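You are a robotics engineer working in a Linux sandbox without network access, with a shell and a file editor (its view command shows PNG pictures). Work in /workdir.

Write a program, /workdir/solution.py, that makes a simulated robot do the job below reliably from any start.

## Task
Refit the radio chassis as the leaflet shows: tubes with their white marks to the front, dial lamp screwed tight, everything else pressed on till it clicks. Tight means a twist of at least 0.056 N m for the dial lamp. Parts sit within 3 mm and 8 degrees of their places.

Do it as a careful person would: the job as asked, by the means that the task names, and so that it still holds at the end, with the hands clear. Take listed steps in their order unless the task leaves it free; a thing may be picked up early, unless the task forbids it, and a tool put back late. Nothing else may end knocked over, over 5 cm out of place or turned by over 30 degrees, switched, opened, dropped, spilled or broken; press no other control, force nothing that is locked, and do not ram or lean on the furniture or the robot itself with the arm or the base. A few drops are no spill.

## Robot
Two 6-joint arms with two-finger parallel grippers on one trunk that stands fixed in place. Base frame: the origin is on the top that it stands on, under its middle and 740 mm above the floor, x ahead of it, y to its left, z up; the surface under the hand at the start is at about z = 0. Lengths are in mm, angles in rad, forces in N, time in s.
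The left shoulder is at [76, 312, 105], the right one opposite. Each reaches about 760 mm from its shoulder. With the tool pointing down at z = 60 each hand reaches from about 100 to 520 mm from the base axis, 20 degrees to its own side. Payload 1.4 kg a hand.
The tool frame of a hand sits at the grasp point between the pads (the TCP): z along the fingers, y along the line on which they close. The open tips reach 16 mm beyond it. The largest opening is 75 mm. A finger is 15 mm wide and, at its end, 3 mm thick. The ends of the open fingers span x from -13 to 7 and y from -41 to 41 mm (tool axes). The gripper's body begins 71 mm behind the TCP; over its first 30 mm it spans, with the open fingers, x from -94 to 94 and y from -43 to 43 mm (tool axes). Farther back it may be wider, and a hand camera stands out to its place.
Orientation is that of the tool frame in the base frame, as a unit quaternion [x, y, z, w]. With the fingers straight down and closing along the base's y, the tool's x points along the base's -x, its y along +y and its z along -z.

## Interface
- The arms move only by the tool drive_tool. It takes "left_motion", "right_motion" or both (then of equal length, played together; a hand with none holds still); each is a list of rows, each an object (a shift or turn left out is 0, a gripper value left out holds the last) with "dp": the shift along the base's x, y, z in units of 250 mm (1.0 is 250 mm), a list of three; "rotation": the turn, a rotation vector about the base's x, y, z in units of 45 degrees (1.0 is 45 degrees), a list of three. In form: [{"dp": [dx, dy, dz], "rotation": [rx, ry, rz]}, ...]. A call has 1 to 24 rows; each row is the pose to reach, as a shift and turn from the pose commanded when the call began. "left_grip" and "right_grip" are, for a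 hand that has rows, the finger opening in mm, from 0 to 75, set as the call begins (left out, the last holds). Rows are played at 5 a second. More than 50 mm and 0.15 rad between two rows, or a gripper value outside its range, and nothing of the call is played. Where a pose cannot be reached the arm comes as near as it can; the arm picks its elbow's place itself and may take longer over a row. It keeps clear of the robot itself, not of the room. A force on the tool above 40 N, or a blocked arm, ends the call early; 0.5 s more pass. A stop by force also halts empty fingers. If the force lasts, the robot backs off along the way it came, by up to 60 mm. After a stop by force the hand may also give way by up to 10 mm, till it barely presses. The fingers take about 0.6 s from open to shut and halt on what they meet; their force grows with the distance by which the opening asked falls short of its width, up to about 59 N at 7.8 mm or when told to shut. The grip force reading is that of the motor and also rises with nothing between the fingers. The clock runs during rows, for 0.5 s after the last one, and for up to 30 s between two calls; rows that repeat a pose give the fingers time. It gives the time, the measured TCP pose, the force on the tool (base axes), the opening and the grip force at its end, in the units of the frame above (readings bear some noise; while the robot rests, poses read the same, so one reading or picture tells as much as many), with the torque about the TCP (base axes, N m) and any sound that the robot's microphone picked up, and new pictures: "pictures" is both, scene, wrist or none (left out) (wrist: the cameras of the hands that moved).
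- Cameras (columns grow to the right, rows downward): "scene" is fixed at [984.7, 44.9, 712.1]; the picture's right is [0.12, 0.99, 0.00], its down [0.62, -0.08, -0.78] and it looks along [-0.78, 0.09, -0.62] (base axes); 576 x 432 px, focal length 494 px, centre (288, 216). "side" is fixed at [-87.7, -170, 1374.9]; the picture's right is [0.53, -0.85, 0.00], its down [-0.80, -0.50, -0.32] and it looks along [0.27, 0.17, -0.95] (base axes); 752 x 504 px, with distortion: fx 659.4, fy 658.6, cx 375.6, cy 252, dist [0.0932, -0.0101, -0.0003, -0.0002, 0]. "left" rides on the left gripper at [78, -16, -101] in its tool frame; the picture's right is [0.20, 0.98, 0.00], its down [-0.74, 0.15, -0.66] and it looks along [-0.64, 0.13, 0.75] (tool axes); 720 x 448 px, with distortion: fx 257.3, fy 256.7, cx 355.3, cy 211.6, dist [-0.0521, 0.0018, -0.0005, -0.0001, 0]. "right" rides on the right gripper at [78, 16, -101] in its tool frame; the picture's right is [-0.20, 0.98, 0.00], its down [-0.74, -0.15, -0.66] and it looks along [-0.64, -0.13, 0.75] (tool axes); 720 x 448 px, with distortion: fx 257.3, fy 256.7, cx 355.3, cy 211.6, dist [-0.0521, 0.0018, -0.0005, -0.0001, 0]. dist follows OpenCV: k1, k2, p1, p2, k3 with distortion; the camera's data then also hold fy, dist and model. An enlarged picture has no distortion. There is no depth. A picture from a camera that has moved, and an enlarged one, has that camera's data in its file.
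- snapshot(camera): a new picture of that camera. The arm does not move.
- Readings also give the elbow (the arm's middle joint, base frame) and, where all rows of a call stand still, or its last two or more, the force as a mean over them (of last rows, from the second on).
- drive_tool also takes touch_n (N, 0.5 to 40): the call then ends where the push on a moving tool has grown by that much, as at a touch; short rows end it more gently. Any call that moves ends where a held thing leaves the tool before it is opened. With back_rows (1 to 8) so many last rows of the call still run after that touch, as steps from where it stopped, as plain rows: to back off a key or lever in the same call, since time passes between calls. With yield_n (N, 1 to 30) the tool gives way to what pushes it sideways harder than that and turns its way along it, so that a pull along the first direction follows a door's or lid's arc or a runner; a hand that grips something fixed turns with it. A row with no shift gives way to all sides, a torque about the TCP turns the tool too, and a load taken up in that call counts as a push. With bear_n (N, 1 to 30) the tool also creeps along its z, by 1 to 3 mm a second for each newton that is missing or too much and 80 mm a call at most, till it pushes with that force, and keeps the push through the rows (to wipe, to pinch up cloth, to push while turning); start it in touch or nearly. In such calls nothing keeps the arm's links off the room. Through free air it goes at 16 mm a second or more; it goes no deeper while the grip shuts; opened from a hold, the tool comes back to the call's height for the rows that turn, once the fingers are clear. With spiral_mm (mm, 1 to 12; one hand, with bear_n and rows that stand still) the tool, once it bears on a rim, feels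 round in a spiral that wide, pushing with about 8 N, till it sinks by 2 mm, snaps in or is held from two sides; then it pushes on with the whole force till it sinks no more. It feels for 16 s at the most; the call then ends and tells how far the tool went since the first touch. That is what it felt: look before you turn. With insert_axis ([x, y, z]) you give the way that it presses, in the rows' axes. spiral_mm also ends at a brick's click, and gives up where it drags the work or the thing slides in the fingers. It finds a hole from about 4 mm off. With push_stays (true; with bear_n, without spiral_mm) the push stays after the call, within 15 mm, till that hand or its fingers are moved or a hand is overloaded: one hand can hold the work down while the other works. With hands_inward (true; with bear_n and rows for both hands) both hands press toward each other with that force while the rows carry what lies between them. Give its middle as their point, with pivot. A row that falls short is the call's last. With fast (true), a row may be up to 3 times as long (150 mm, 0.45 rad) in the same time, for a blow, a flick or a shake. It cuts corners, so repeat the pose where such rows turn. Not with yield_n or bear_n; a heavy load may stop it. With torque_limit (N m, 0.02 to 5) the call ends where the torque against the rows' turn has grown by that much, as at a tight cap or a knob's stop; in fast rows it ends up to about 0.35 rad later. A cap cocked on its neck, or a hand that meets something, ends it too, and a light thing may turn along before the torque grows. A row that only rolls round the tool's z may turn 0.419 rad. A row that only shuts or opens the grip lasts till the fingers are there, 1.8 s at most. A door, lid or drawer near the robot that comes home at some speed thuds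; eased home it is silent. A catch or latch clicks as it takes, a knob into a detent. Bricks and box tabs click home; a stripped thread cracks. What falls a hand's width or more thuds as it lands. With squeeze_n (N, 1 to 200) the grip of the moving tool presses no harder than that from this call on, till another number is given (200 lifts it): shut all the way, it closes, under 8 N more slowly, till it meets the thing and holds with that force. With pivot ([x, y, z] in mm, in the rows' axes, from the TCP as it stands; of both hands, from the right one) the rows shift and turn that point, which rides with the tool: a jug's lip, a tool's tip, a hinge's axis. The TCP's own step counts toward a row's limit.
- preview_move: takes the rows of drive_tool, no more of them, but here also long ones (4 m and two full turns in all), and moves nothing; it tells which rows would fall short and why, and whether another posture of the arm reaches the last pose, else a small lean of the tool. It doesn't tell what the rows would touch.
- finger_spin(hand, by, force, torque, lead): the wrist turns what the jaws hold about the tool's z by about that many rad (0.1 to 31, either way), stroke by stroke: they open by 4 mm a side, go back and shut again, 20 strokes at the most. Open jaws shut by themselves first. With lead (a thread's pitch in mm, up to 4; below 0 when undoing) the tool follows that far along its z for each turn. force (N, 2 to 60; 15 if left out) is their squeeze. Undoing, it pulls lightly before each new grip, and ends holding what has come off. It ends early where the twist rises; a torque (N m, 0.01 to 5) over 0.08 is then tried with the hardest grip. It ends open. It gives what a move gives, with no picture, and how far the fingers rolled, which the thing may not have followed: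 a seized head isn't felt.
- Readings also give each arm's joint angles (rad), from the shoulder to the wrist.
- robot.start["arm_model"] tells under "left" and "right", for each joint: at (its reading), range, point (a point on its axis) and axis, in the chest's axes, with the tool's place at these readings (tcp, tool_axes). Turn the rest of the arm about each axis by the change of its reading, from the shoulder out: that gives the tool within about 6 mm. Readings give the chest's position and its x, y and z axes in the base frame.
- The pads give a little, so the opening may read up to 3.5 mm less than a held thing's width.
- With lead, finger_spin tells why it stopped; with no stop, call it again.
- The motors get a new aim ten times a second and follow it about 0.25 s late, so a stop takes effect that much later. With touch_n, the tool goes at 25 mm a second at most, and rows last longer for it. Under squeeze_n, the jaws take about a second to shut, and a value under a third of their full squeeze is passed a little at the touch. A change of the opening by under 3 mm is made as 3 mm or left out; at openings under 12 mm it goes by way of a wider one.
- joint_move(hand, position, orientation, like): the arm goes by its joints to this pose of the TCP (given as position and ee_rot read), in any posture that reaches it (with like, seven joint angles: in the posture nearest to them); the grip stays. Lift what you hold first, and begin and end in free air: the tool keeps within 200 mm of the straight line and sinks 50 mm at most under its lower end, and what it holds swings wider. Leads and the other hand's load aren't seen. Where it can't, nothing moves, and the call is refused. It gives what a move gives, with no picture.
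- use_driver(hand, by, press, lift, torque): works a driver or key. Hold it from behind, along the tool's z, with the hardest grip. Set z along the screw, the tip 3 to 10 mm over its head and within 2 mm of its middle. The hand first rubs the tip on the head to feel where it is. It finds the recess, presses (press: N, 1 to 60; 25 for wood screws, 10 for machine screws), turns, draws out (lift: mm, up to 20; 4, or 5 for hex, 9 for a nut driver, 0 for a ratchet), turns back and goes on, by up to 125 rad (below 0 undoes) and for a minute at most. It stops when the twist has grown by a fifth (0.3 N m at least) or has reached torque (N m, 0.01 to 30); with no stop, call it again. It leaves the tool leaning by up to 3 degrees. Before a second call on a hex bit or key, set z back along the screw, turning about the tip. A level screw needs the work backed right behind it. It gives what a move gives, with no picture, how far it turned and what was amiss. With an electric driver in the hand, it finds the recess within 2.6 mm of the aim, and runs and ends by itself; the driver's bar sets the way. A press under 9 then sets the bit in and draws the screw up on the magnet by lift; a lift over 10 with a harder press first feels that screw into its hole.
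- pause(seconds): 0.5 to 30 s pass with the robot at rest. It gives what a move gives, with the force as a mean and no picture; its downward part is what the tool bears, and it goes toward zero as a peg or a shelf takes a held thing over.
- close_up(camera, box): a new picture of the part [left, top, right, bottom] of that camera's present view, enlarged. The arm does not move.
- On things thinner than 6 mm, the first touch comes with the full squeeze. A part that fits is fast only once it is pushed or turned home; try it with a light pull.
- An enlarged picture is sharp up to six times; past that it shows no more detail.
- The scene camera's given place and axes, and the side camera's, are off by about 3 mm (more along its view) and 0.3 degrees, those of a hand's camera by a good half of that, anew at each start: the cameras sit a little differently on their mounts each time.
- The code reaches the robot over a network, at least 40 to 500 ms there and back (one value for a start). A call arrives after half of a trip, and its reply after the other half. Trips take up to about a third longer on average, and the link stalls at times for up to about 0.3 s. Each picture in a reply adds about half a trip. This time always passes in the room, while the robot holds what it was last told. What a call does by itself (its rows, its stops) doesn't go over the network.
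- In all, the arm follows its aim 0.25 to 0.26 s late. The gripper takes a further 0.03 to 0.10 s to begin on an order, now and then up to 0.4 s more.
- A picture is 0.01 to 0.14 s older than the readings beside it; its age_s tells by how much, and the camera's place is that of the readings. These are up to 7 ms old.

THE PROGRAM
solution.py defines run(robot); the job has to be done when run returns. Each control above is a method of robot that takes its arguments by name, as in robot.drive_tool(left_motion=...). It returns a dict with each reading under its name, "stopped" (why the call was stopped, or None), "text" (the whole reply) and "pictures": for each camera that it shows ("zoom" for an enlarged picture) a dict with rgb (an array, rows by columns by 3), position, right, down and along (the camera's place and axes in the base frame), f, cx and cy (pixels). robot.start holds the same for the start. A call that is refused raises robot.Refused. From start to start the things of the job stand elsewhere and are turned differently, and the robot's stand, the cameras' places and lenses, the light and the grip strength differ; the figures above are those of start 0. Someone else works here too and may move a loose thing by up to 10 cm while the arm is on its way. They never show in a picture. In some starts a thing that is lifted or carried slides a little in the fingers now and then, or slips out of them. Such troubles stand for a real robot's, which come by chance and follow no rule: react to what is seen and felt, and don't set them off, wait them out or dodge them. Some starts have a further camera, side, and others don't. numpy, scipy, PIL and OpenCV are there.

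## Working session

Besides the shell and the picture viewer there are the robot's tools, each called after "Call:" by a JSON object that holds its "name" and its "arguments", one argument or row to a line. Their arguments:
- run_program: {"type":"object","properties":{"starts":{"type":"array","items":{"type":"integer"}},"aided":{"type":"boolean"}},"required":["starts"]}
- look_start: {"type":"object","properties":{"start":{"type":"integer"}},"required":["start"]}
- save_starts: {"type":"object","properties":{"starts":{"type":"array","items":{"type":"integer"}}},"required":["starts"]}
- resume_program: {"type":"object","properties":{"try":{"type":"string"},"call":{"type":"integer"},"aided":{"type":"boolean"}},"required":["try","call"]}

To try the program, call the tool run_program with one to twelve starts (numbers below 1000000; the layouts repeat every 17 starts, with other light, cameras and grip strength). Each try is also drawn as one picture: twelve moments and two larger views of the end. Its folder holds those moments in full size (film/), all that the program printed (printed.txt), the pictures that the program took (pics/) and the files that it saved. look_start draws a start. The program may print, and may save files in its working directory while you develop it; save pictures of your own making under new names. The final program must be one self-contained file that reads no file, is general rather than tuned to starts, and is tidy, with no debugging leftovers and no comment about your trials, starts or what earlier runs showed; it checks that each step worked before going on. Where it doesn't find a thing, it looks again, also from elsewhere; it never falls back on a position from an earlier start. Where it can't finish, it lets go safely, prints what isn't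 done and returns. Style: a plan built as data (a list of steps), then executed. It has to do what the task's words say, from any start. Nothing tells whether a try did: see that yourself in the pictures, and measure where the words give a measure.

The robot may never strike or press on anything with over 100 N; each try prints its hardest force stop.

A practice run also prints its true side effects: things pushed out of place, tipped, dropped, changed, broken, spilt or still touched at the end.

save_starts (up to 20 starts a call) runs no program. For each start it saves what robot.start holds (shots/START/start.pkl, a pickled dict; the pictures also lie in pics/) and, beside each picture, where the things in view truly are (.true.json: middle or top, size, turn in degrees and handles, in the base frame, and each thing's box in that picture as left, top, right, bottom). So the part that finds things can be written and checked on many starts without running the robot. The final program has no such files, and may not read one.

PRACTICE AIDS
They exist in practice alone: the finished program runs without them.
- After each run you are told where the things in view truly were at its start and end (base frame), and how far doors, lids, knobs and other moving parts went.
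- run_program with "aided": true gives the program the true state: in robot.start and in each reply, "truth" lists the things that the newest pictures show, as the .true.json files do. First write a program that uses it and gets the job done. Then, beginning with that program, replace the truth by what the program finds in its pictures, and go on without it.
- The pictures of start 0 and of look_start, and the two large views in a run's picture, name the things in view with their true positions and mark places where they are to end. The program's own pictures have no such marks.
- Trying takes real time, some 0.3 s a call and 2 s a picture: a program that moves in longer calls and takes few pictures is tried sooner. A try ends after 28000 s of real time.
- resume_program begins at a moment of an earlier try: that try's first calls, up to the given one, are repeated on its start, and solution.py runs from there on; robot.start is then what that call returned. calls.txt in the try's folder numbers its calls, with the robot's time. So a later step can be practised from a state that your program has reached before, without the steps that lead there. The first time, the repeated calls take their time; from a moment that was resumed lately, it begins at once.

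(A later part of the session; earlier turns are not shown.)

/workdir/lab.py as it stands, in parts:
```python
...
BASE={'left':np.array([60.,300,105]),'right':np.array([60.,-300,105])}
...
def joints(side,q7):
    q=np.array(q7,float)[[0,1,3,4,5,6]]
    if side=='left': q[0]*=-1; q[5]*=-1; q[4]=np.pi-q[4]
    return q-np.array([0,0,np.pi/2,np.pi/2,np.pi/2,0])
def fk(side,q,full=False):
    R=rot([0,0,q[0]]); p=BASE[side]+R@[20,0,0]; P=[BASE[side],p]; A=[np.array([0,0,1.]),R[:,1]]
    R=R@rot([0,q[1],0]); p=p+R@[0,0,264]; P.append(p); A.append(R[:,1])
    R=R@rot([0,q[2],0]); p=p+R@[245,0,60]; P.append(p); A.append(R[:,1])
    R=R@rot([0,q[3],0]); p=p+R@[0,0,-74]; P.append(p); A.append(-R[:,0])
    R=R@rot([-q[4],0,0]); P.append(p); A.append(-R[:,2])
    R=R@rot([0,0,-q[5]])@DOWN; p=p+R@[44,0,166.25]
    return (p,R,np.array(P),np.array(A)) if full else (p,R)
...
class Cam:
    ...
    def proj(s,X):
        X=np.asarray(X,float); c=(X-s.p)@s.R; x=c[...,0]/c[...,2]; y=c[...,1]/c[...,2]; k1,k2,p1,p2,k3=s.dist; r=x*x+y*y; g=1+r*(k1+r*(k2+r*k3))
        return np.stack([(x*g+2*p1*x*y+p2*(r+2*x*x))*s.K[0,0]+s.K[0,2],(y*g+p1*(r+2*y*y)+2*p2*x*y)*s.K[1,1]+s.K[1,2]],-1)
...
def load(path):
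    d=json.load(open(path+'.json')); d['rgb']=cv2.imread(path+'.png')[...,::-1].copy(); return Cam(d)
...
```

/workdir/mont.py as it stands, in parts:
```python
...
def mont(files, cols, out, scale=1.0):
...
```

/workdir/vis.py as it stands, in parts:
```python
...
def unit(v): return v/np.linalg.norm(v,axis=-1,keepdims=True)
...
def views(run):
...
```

View /workdir/v/b.png

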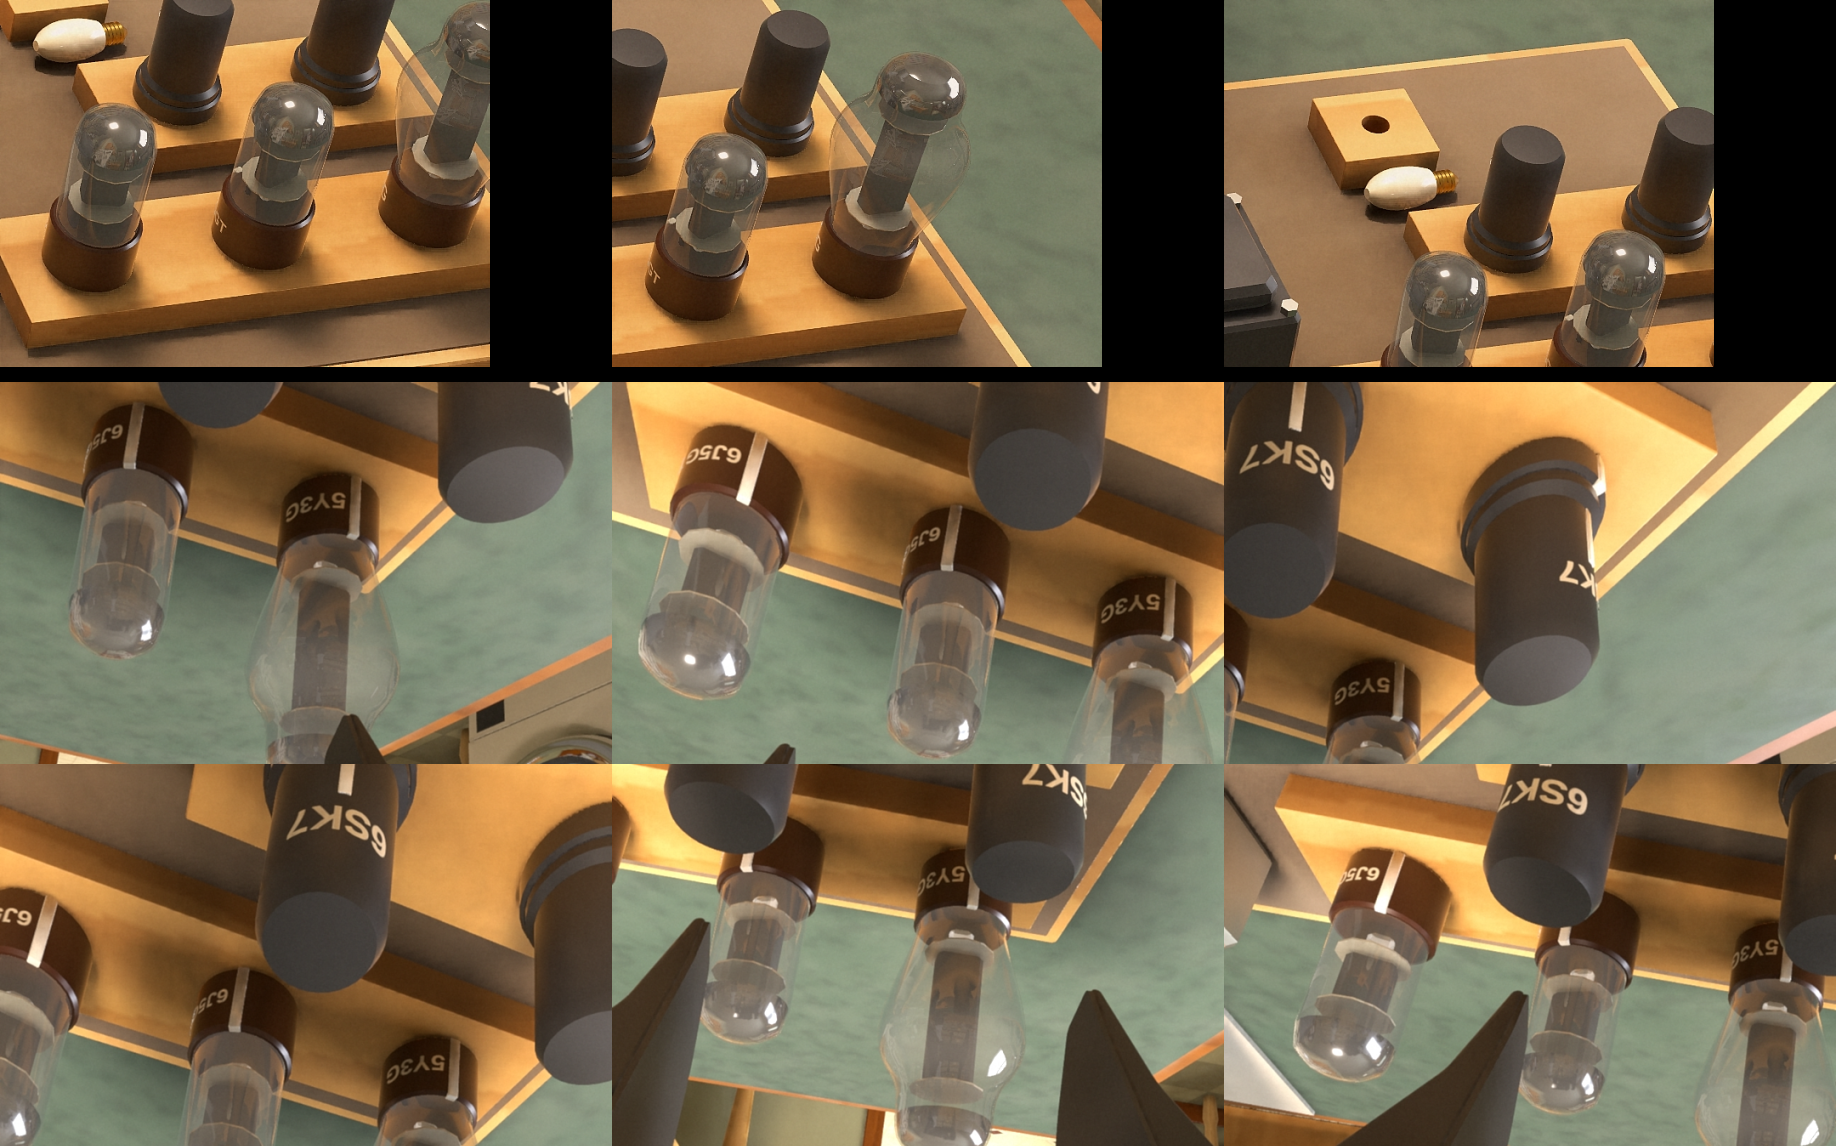

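View /workdir/start0/pics/000_scene.png

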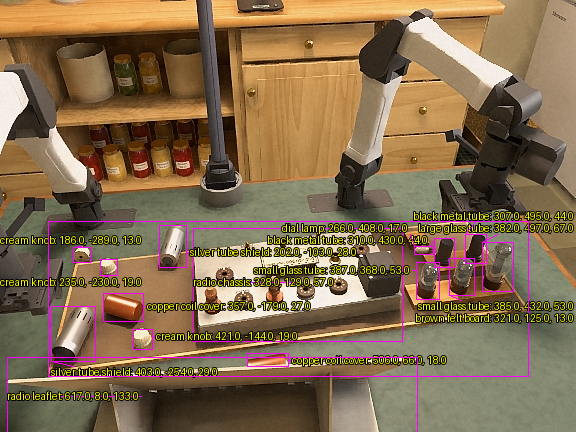

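```bash
cd /workdir; cat t4.py t3.py mont.py solution.py; ls shots/0 shots/0/pics; python3 - <<'E'
import json
d=json.load(open('/workdir/shots/0/pics/000_scene.true.json'))
print(json.dumps(d)[:1800])
E
```

```text
from vis import *
def grav(a,q):
    p,R,P,A=fk(a,q,True)
    ms=[(1,1.2,(P[1]+P[2])/2),(2,.9,(P[2]+P[3])/2),(3,.45,(P[3]+P[4])/2),(4,.4,P[4]),(5,.6,P[4]+R@[0,0,70])]
    return np.array([sum(m*9.81e-3*np.cross(x-P[j],[0,0,-1])@A[j] for k,m,x in ms if k>=j) for j in range(6)])
def feats(o):
    a=o['side']; st=o['e']['state']; p=np.array(st[a+'_position']); R=Ro.from_quat(st[a+'_ee_rot']).as_matrix()
    q=ik(a,p,R); _,_,P,A=fk(a,q,True); c=o['p0']; qc=ik(a,*o['e']['cmd'][a])
    J=np.vstack([np.cross(A,c-P).T,A.T]); t=grav(a,q); I=np.eye(3)
    tw=lambda ax,pt: np.r_[np.cross(ax,c-pt),ax]
    F=dict(off=J*.03,base=np.array([np.r_[e*3,0,0,0] for e in I]+[tw(e,BASE[a])*.01 for e in I]).T,
      mount=np.array([np.r_[R@e*2,0,0,0] for e in I]+[np.r_[0,0,0,R@e*.004] for e in I]).T,
      toolrot=np.array([tw(R@e,p)*.03 for e in I]).T,
      flex=J*t*[0,.003,.003,.01,.01,.01],back=J*np.sign(q-qc)*.003,backg=J*np.tanh(t/.05)*.005,scale=J*q*.01,
      sin=np.c_[J*np.sin(q),J*np.cos(q)]*.01,
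      links=np.array([np.r_[unit(P[i+1]-P[i]),0,0,0] for i in (1,2,3)]).T*2,
      axes=np.array([tw(rot([0,0,q[0]])@rot([0,pit,0])@e,P[i])*.01 for i,pit in ((1,0),(2,q[1]),(3,q[1]+q[2]),(4,q[1]+q[2]+q[3])) for e in (I[0],I[2])]).T)
    y=np.r_[o['p']-o['p0'],rvec(o['R']@o['R0'].T)]
    M=np.eye(6); d=p-c; M[:3,3:]=np.array([np.cross(e,d) for e in I]).T
    return F,y,M,o['H']
if __name__=='__main__':
  D={(run,a):[feats(o) for o in pickle.load(open(run+'/fit.pkl','rb')) if o['side']==a] for run in ('runs/007_start13','runs/007_start16') for a in BASE}
  Wt=np.diag([1/.4]*3+[1/.002]*3)
  for use in (['off'],['off','mount'],['base','mount'],['off','base','mount'],['off','base','mount','flex'],['off','base','mount','back'],['off','base','mount','flex','back'],['off','base','mount','flex','back','backg'],['off','base','mount','flex','back','scale'],['off','base','mount','flex','back','sin'],['off','base','mount','flex','back','links'],['off','base','mount','flex','back','axes'],['off','base','mount','flex','back','toolrot']):
    row=[]
    for key,d in D.items():
        A=np.array([np.hstack([F[k] for k in use]) for F,y,M,H in d]); Y=np.array([x[1] for x in d]); Ms=np.array([x[2] for x in d]); WA=Wt@Ms@A; WY=(Wt@Ms@Y[...,None])[...,0]; res=[]
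        for i in range(len(d)):
            k=np.arange(len(d))!=i; a=WA[k].reshape(-1,A.shape[2]); x=np.linalg.solve(a.T@a+np.eye(a.shape[1]),a.T@WY[k].ravel()); res.append(Ms[i]@(Y[i]-A[i]@x))
        res=np.array(res); row.append('%.2fmm %.2fdeg'%(np.sqrt((res[:,:3]**2).sum(1).mean()),np.degrees(np.sqrt((res[:,3:]**2).sum(1).mean()))))
        if use[-1]=='backg':
            i=0
            for k in use: n=d[0][0][k].shape[1]; print('     ',key[0][-2:],key[1],k,x[i:i+n]); i+=n
    print(' | '.join(row),use)
from vis import *; import sys
run=sys.argv[1]; ch=np.array(eval(sys.argv[2])); out=[]; model=lambda e: chassis(G,e)
for c in views(run):
    p0,R0=c.p.copy(),c.R.copy(); toframe(c,ch,np.eye(3)); prep(c)
    P,T,tag,O=model(c.p); ok=inview(c,P); ok[ok]=visible(P[ok],c.p,O)
    s=coarse(c,P[ok],T[ok],.12,np.radians([-4,-2,0,2,4])); r=track(c,model)
    out.append(dict(side=c.name,e=c.e,p0=p0,R0=R0,p=c.p+ch,R=c.R,H=r['H'],q=r['q'].mean(),n=len(r['q']),s=s))
pickle.dump(out,open(run+'/fit.pkl','wb'))
print(np.array([o['q'] for o in out]))
import sys, cv2, numpy as np
def mont(files, cols, out, scale=1.0):
    ims=[cv2.imread(f) if isinstance(f,str) else f for f in files]
    ims=[cv2.resize(i,None,fx=scale,fy=scale,interpolation=cv2.INTER_CUBIC if scale>1 else cv2.INTER_AREA) for i in ims]
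    h=max(i.shape[0] for i in ims); w=max(i.shape[1] for i in ims)
    rows=(len(ims)+cols-1)//cols
    M=np.zeros((rows*h,cols*w,3),np.uint8)
    for k,i in enumerate(ims):
        M[(k//cols)*h:(k//cols)*h+i.shape[0],(k%cols)*w:(k%cols)*w+i.shape[1]]=i
    cv2.imwrite(out,M)
if __name__=='__main__':
    mont(sys.argv[4:],int(sys.argv[1]),sys.argv[3],float(sys.argv[2]))
import sys,os,time; sys.path.insert(0,'/workdir')
from vis import *
def run(robot):
    L=Lab(robot); S=robot.start['pictures']; T=robot.start['truth']
    L.move('left',L.cmd['left'][0]+[0,0,60],tool(0,20)); L.move('left',[300,200,200],tool(0,20),joint=True)
    L.move('right',L.cmd['right'][0]+[0,0,60],tool(0,20)); L.move('right',[200,-560,200],tool(-60,20),joint=True)
    for t in T:
        if t['name'].split()[-1] in ('shield','cover','knob','lamp'): L.zoom('side',t['centre'],62,S['side'])
    L.zoom('scene',[385,432,53],48,S['scene']); L.zoom('scene',[382,497,70],48,S['scene']); L.zoom('scene',[290,430,40],48,S['scene'])
    L.move('left',[330,430,210],tool(15,20),joint=True)
    for p,R in (([330,440,150],tool(10,35)),([300,480,125],tool(0,30))):
        r=L.move('left',p,R,joint=True,hold=2,pictures='wrist'); c=r['pictures']['left']
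        for t in T:
            if t['name'].split()[-1] in ('tube',) and t['centre'][1]>400: L.zoom('left',t['centre'],110,c)
    L.save()
shots/0:
pics
start.pkl

shots/0/pics:
000_left.json
000_left.png
000_left.true.json
000_right.json
000_right.png
000_right.true.json
000_scene.json
000_scene.png
000_scene.true.json
000_side.json
000_side.png
000_side.true.json
{"time_s": 0.0, "things": [{"name": "radio chassis", "centre": [328.0, 129.0, 57.0], "size": [360.0, 190.0, 96.0], "yaw": -86.0, "tilt": 0, "foot_top_z": [9.0, 105.0], "box": [193, 228, 402, 341]}, {"name": "large glass tube", "centre": [382.0, 497.0, 67.0], "size": [44.0, 44.0, 110.0], "yaw": -88.0, "tilt": 0, "foot_top_z": [12.0, 122.0], "box": [482, 242, 513, 291]}, {"name": "small glass tube", "centre": [385.0, 432.0, 53.0], "size": [32.0, 32.0, 83.0], "yaw": -68.0, "tilt": 0, "foot_top_z": [12.0, 95.0], "box": [449, 258, 474, 295]}, {"name": "small glass tube", "centre": [387.0, 368.0, 53.0], "size": [32.0, 32.0, 83.0], "yaw": -103.0, "tilt": 0, "foot_top_z": [12.0, 95.0], "box": [416, 262, 439, 299]}, {"name": "black metal tube", "centre": [307.0, 495.0, 44.0], "size": [32.0, 32.0, 64.0], "yaw": -113.0, "tilt": 0, "foot_top_z": [12.0, 76.0], "box": [465, 234, 486, 263]}, {"name": "black metal tube", "centre": [310.0, 430.0, 44.0], "size": [32.0, 32.0, 64.0], "yaw": -78.0, "tilt": 0, "foot_top_z": [12.0, 76.0], "box": [434, 238, 454, 267]}, {"name": "silver tube shield", "centre": [202.0, -103.0, 28.0], "size": [40.0, 40.0, 89.0], "yaw": 85.0, "tilt": 89, "foot_top_z": [3.0, 54.0], "box": [159, 225, 186, 267]}, {"name": "silver tube shield", "centre": [403.0, -254.0, 29.0], "size": [40.0, 40.0, 89.0], "yaw": 79.0, "tilt": 90, "foot_top_z": [6.0, 52.0], "box": [51, 306, 95, 361]}, {"name": "copper coil cover",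 "centre": [506.0, 66.0, 18.0], "size": [37.0, 37.0, 62.0], "yaw": 6.0, "tilt": 90, "foot_top_z": [-8.0, 44.0], "box": [247, 353, 288, 366]}, {"name": "copper coil cover", "centre": [357.0, -179.0, 27.0], "size": [37.0, 37.0, 62.0], "yaw": -25.0, "tilt": 90, "foot_top_z": [5.0, 50.0], "box": [103, 293, 143, 321]}, {"name": "cream knob", "centre": [421.0, -144.0
```

```bash
cd /workdir; python3 - <<'E'
from lab import *
from mont import mont
import glob
ims=[]
for s in [0,1,2,3,4,5,6,7,8,9,10,11,12,13,14,100,16]:
    f=glob.glob(f'shots/{s}/pics/*_scene.png')[0][:-4]; c=load(f)
    im=cv2.resize(c.rgb[170:],None,fx=1,fy=1)[...,::-1].copy(); cv2.putText(im,str(s),(5,20),0,.7,(0,0,255),2); ims.append(im)
mont(ims,3,'v/a.png',1)
E
```

```text
(no output)
```

View /workdir/v/a.png

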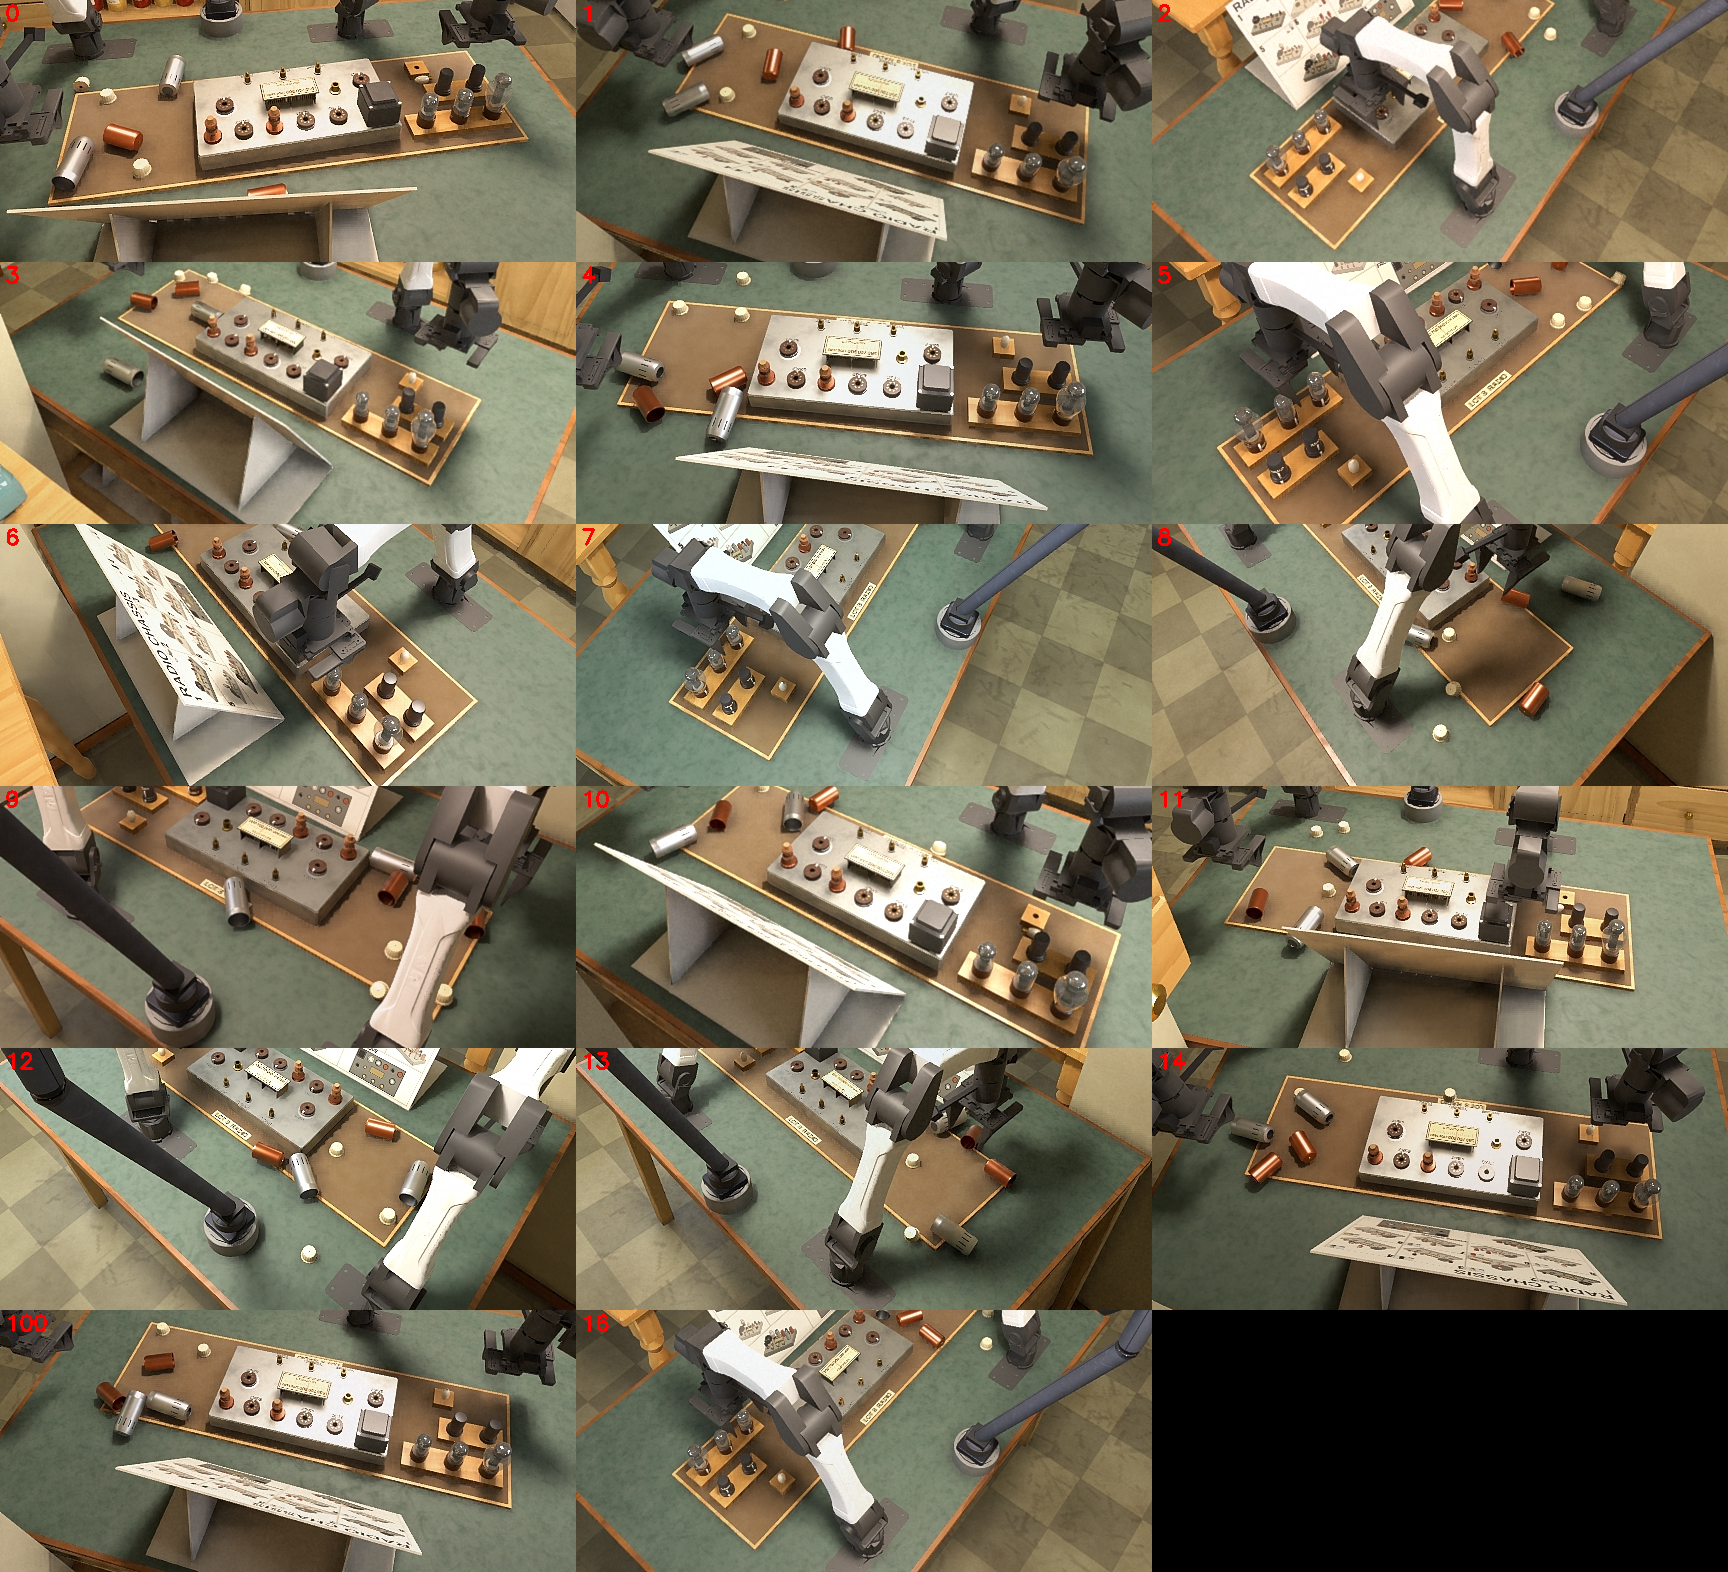

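```bash
cd /workdir; cat > t6.py <<'E'
from vis import *
from mont import mont
V=views('runs/009_start0'); T=V[0].e['truth']
import pickle
T=pickle.load(open('shots/0/start.pkl','rb')); T=json.load(open('shots/0/pics/000_scene.true.json'))['things']
sc=[c for c in V if c.name=='scene']
def overlay(c,o,ax,prof,k=5,half=70):
    ax=unit(np.array(ax,float)); e1=unit(np.cross(ax,o-c.p)); e2=np.cross(ax,e1); mid=c.proj(o+ax*prof[-1][1]/2); 
    s=c.K[0,0]/np.linalg.norm(o-c.p); k=5.5/s
    im=cv2.warpAffine(c.rgb,np.array([[k,0,200-k*mid[0]],[0,k,330-k*mid[1]]]),(400,660),flags=cv2.INTER_CUBIC)
    for r,z in prof:
        a=np.linspace(0,2*np.pi,40); P=o+ax*z+r*(np.outer(np.cos(a),e1)+np.outer(np.sin(a),e2))
        for u in c.proj(P): cv2.circle(im,tuple(((u-mid)*k+[200,330]).astype(int)),1,(0,255,0),-1)
    return im[...,::-1].copy()
if __name__=='__main__':
  d=np.array([float(x) for x in __import__('sys').argv[1:4]])
  ims=[overlay(sc[0],np.array([385,432,23.])+d,[0,0,1],[(16,0),(16,22),(14,23),(14,58),(0,72)]),
  overlay(sc[1],np.array([382,497,23.])+d,[0,0,1],[(16,0),(16,22),(22,58),(14,84),(14,90),(0,99)]),
  overlay(sc[2],np.array([310,430,23.])+d,[0,0,1],[(16,0),(16,9),(13,13),(13,49),(10.5,53)]),
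  overlay(sc[2],np.array([266,428.5,17.])+d,[0,-1,0],[(4.5,0),(4.5,9),(8.5,22),(0,41)])]
  mont(ims,4,'v/a.png',1); print([ (t['name'],t['centre'],t['yaw'],t['tilt']) for t in T if 'lamp' in t['name']])
E
python3 t6.py 0 0 0
```

```text
[('dial lamp', [266.0, 408.0, 17.0], 30.0, 85)]
```

View /workdir/v/a.png

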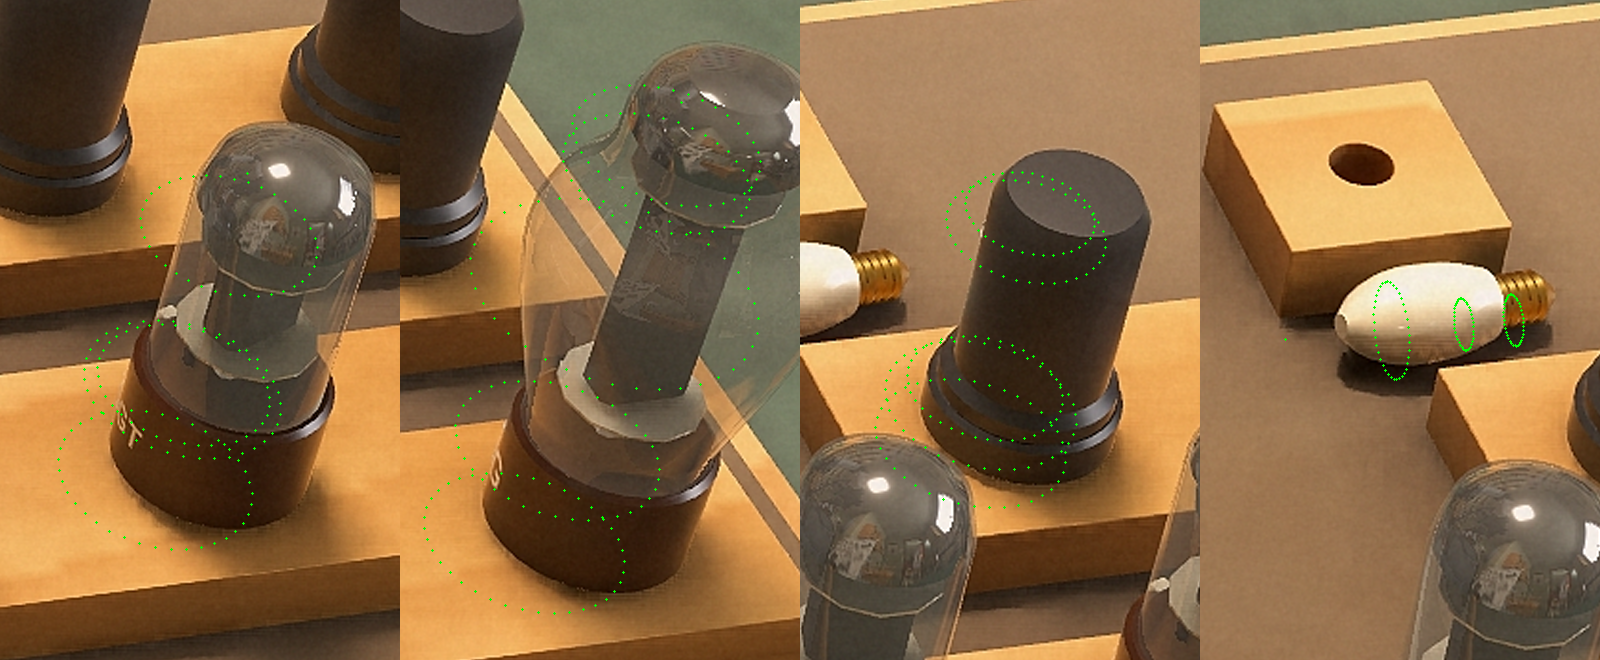

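```bash
cd /workdir; cat > t7.py <<'E'
from t6 import *
d=np.array([-5.5,8,0]); ax=np.array([np.cos(np.radians(-60)),np.sin(np.radians(-60)),.087]); 
ims=[overlay(sc[0],np.array([385,432,23.])+d,[0,0,1],[(16,0),(16,22),(14.3,23),(14.3,58),(0,72)]),
  overlay(sc[1],np.array([382,497,23.])+d+[0,1,0],[0,0,1],[(16,0),(16,22),(22,60),(14.3,84),(14.3,90),(0,99)]),
  overlay(sc[2],np.array([310,430,23.])+d+[0,-1,0],[0,0,1],[(16,0),(16,7),(14.7,9),(14.7,12),(13,13),(13,49),(10.5,53)]),
  overlay(sc[2],np.array([266,408,17.])+d-ax*20.5,ax,[(4.7,2),(4.7,10),(6.5,11),(8.5,22),(6,35),(2,41)])]
mont(ims,4,'v/a.png',1)
E
python3 t7.py
```

```text
(no output)
```

View /workdir/v/a.png

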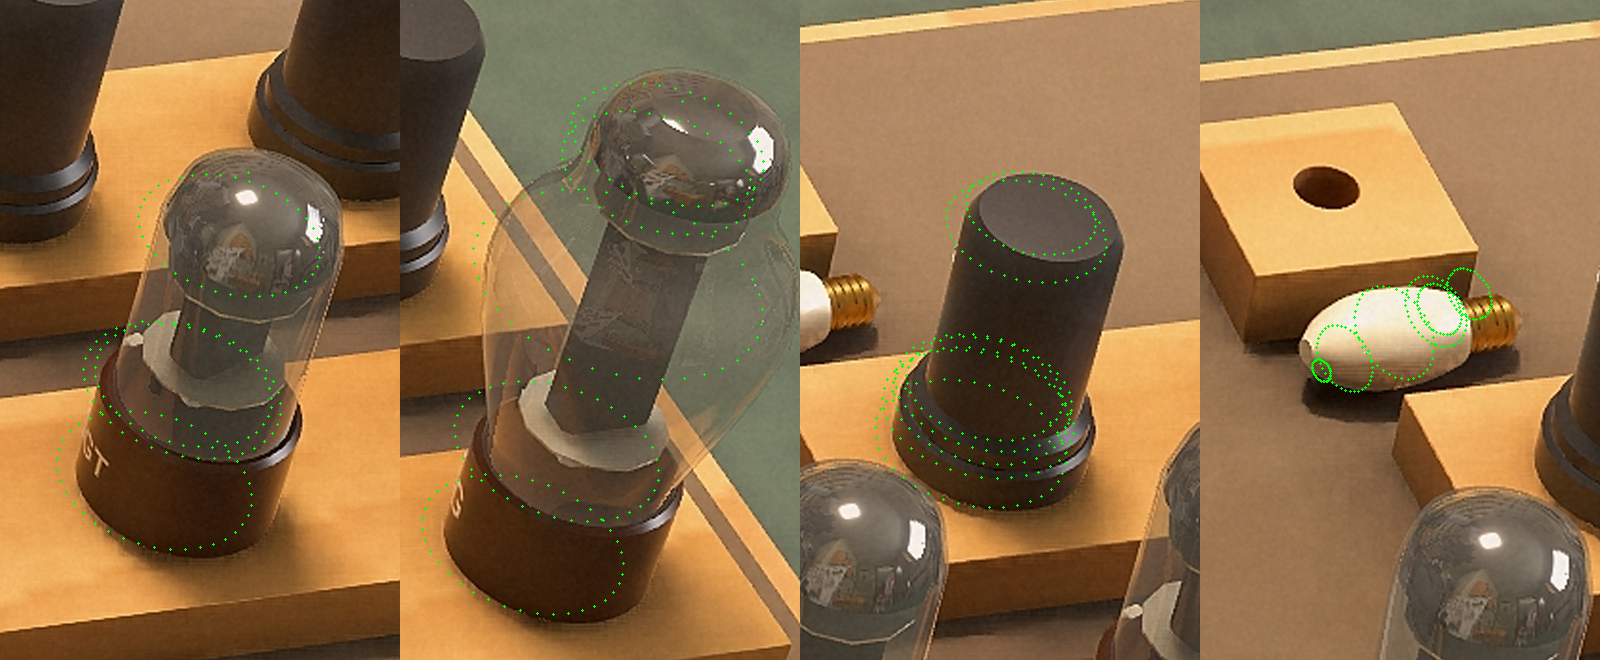

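```bash
cd /workdir; cat t5.py; python3 - <<'E'
from lab import *
import glob
d=pickle.load(open('shots/1/start.pkl','rb'))
for k,v in d.items():
    if k not in('pictures','arm_model','text'): print(k,v)
print({k:v for k,v in d['pictures']['left'].items() if k!='rgb'})
for f in sorted(glob.glob('shots/*/start.pkl'))[::3]:
    d=pickle.load(open(f,'rb')); o=[]
    for a in BASE:
        p,R=fk(a,joints(a,d[a+'_joint angles'])); o.append(np.r_[p-d[a+'_position'],d[a+'_position']])
    T=json.load(open(f[:-9]+'pics/000_scene.true.json'))['things']+json.load(open(f[:-9]+'pics/000_side.true.json'))['things']
    g=lambda n:[t['centre'][:2]+[t['yaw']] for t in T if n in t['name']][:1]
    print(f.split('/')[1],*o,g('board'),g('leaflet'))
E
```

```text
from vis import *; from mont import mont
F=pickle.load(open('runs/007_start13/fit.pkl','rb')); V=views('runs/007_start13'); best=[]
for o,c in zip(F,V):
    c.p,c.R=o['p'],o['R']; P=np.array([[265,310,25],[340,400,25],[415,400,25],[415,270,25],[210,450,9],[340,335,25.]])
    best.append((inview(c,P).sum(),-np.linalg.norm(c.p-[300,300,200]),c))
best.sort(key=lambda b:(-b[0],-b[1])); ims=[]
def grid(im,x1,y1,k,st=20):
    im=im.copy()
    for i in range(0,im.shape[0],st*k): cv2.line(im,(0,i),(3000,i),(0,255,255),1); cv2.putText(im,str(int(x1-i/k)),(0,i),0,.4,(0,0,255))
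    for i in range(0,im.shape[1],st*k): cv2.line(im,(i,0),(i,3000),(0,255,255),1); cv2.putText(im,str(int(y1-i/k)),(i,12),0,.4,(0,0,255))
    return im[...,::-1]
for b in best[:2]:
    for z in (9,25): ims.append(grid(rectify(b[2],z,-140,140,180,440,3,(np.array([340,30,0]),np.eye(3))),140,440,3))
mont(ims,2,'v/a.png')
stopped None
clock 0.0
left_position [257.4, 478.1, 123.7]
left_ee_rot [-0.005, 1.0, -0.001, -0.005]
left_ft_force [-0.1, 0.3, 0.5]
left_ft_torque [0.01, 0.01, 0.0]
left_grip_width 74.9
left_gripper_force 0.0
left_joint angles [-0.634, 0.115, 0.0, 1.71, 1.325, 1.576, -0.625]
left_elbow [101.1, 330.0, 367.0]
right_position [397.7, -295.3, 124.9]
right_ee_rot [0.003, 1.0, 0.004, -0.005]
right_ft_force [-0.2, 0.4, 0.0]
right_ft_torque [0.0, 0.02, -0.02]
right_grip_width 74.9
right_gripper_force 0.1
right_joint angles [0.009, 0.442, 0.0, 1.286, 1.424, 1.562, 0.014]
right_elbow [193.0, -299.0, 343.9]
chest position [0.1, 0.1, 105.1]
chest axes [[1.0, 0.0, 0.0], [0.0, 1.0, 0.0], [0.0, 0.0, 1.0]]
{'position': array([181. , 461.8, 225.8]), 'right': array([-0.21,  0.98,  0.  ]), 'down': array([0.74, 0.16, 0.65]), 'along': array([ 0.63,  0.14, -0.76]), 'f': 257.3, 'cx': 355.3, 'cy': 211.6, 'fy': 256.7, 'dist': array([-0.05,  0.  , -0.  , -0.  ,  0.  ]), 'model': 'radial', 'age_s': 0.028}
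0 [ -0.17   0.14   0.06 253.5  483.7  115.6 ] [  -0.21    0.05   -0.13  398.2  -294.6   125.1 ] [[321.0, 125.0, -88.0]] [[617.0, 8.0, -93.0]]
100 [  0.23   0.14   0.28 179.8  624.6  106.3 ] [   0.24   -0.19   -0.13  398.2  -294.1   125.2 ] [[340.0, 230.0, -90.0]] []
1003 [  0.13   0.14   0.56 253.2  483.7  115.1 ] [   0.45    0.26   -0.22  397.8  -294.8   124.9 ] [[321.0, 125.0, -88.0]] [[617.0, 8.0, -93.0]]
103 [ -0.01   0.01   0.08 257.2  478.   123.4 ] [   0.36   -0.25   -0.04  398.1  -295.3   125.1 ] [[347.0, 127.0, -89.0]] [[608.0, 92.0, -88.0]]
13 [  0.16   0.34   0.12 396.6  293.8  120.2 ] [  -0.37   -0.     -0.14  397.4  -294.8   125.3 ] [[340.0, 30.0, -90.0]] [[625.0, 20.0, -89.0]]
17 [ -0.26  -0.05  -0.23 253.6  483.9  115.4 ] [   0.55    0.06   -0.22  397.7  -294.6   124.9 ] [[321.0, 125.0, -88.0]] [[617.0, 8.0, -93.0]]
3 [ -0.07   0.15   0.01 251.8  482.7  145.1 ] [  -0.47    0.07   -0.35  398.   -294.7   125.1 ] [[340.0, 130.0, -90.0]] []
54321 [ -0.03   0.15   0.19 397.8  294.4  123.4 ] [   0.     -0.33   -0.15  398.   -294.3   124.8 ] [[352.0, 84.0, -89.0]] [[615.0, 103.0, -91.0]]
54324 [  0.06   0.13  -0.1  253.   481.1  125.1 ] [  -0.29    0.13   -0.06  397.6  -295.1   124.6 ] [[338.0, 102.0, -90.0]] []
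777777 [  0.27   0.17   0.3  262.8  471.   113.7 ] [  -0.17    0.45   -0.25  397.7  -295.    125.  ] [[345.0, 149.0, -90.0]] [[611.0, 93.0, -89.0]]
777780 [ -0.11   0.05   0.02 396.4  294.1  120.2 ] [  -0.17   -0.2    -0.04  397.2  -294.6   125.2 ] [[340.0, 30.0, -90.0]] [[625.0, 20.0, -89.0]]
```

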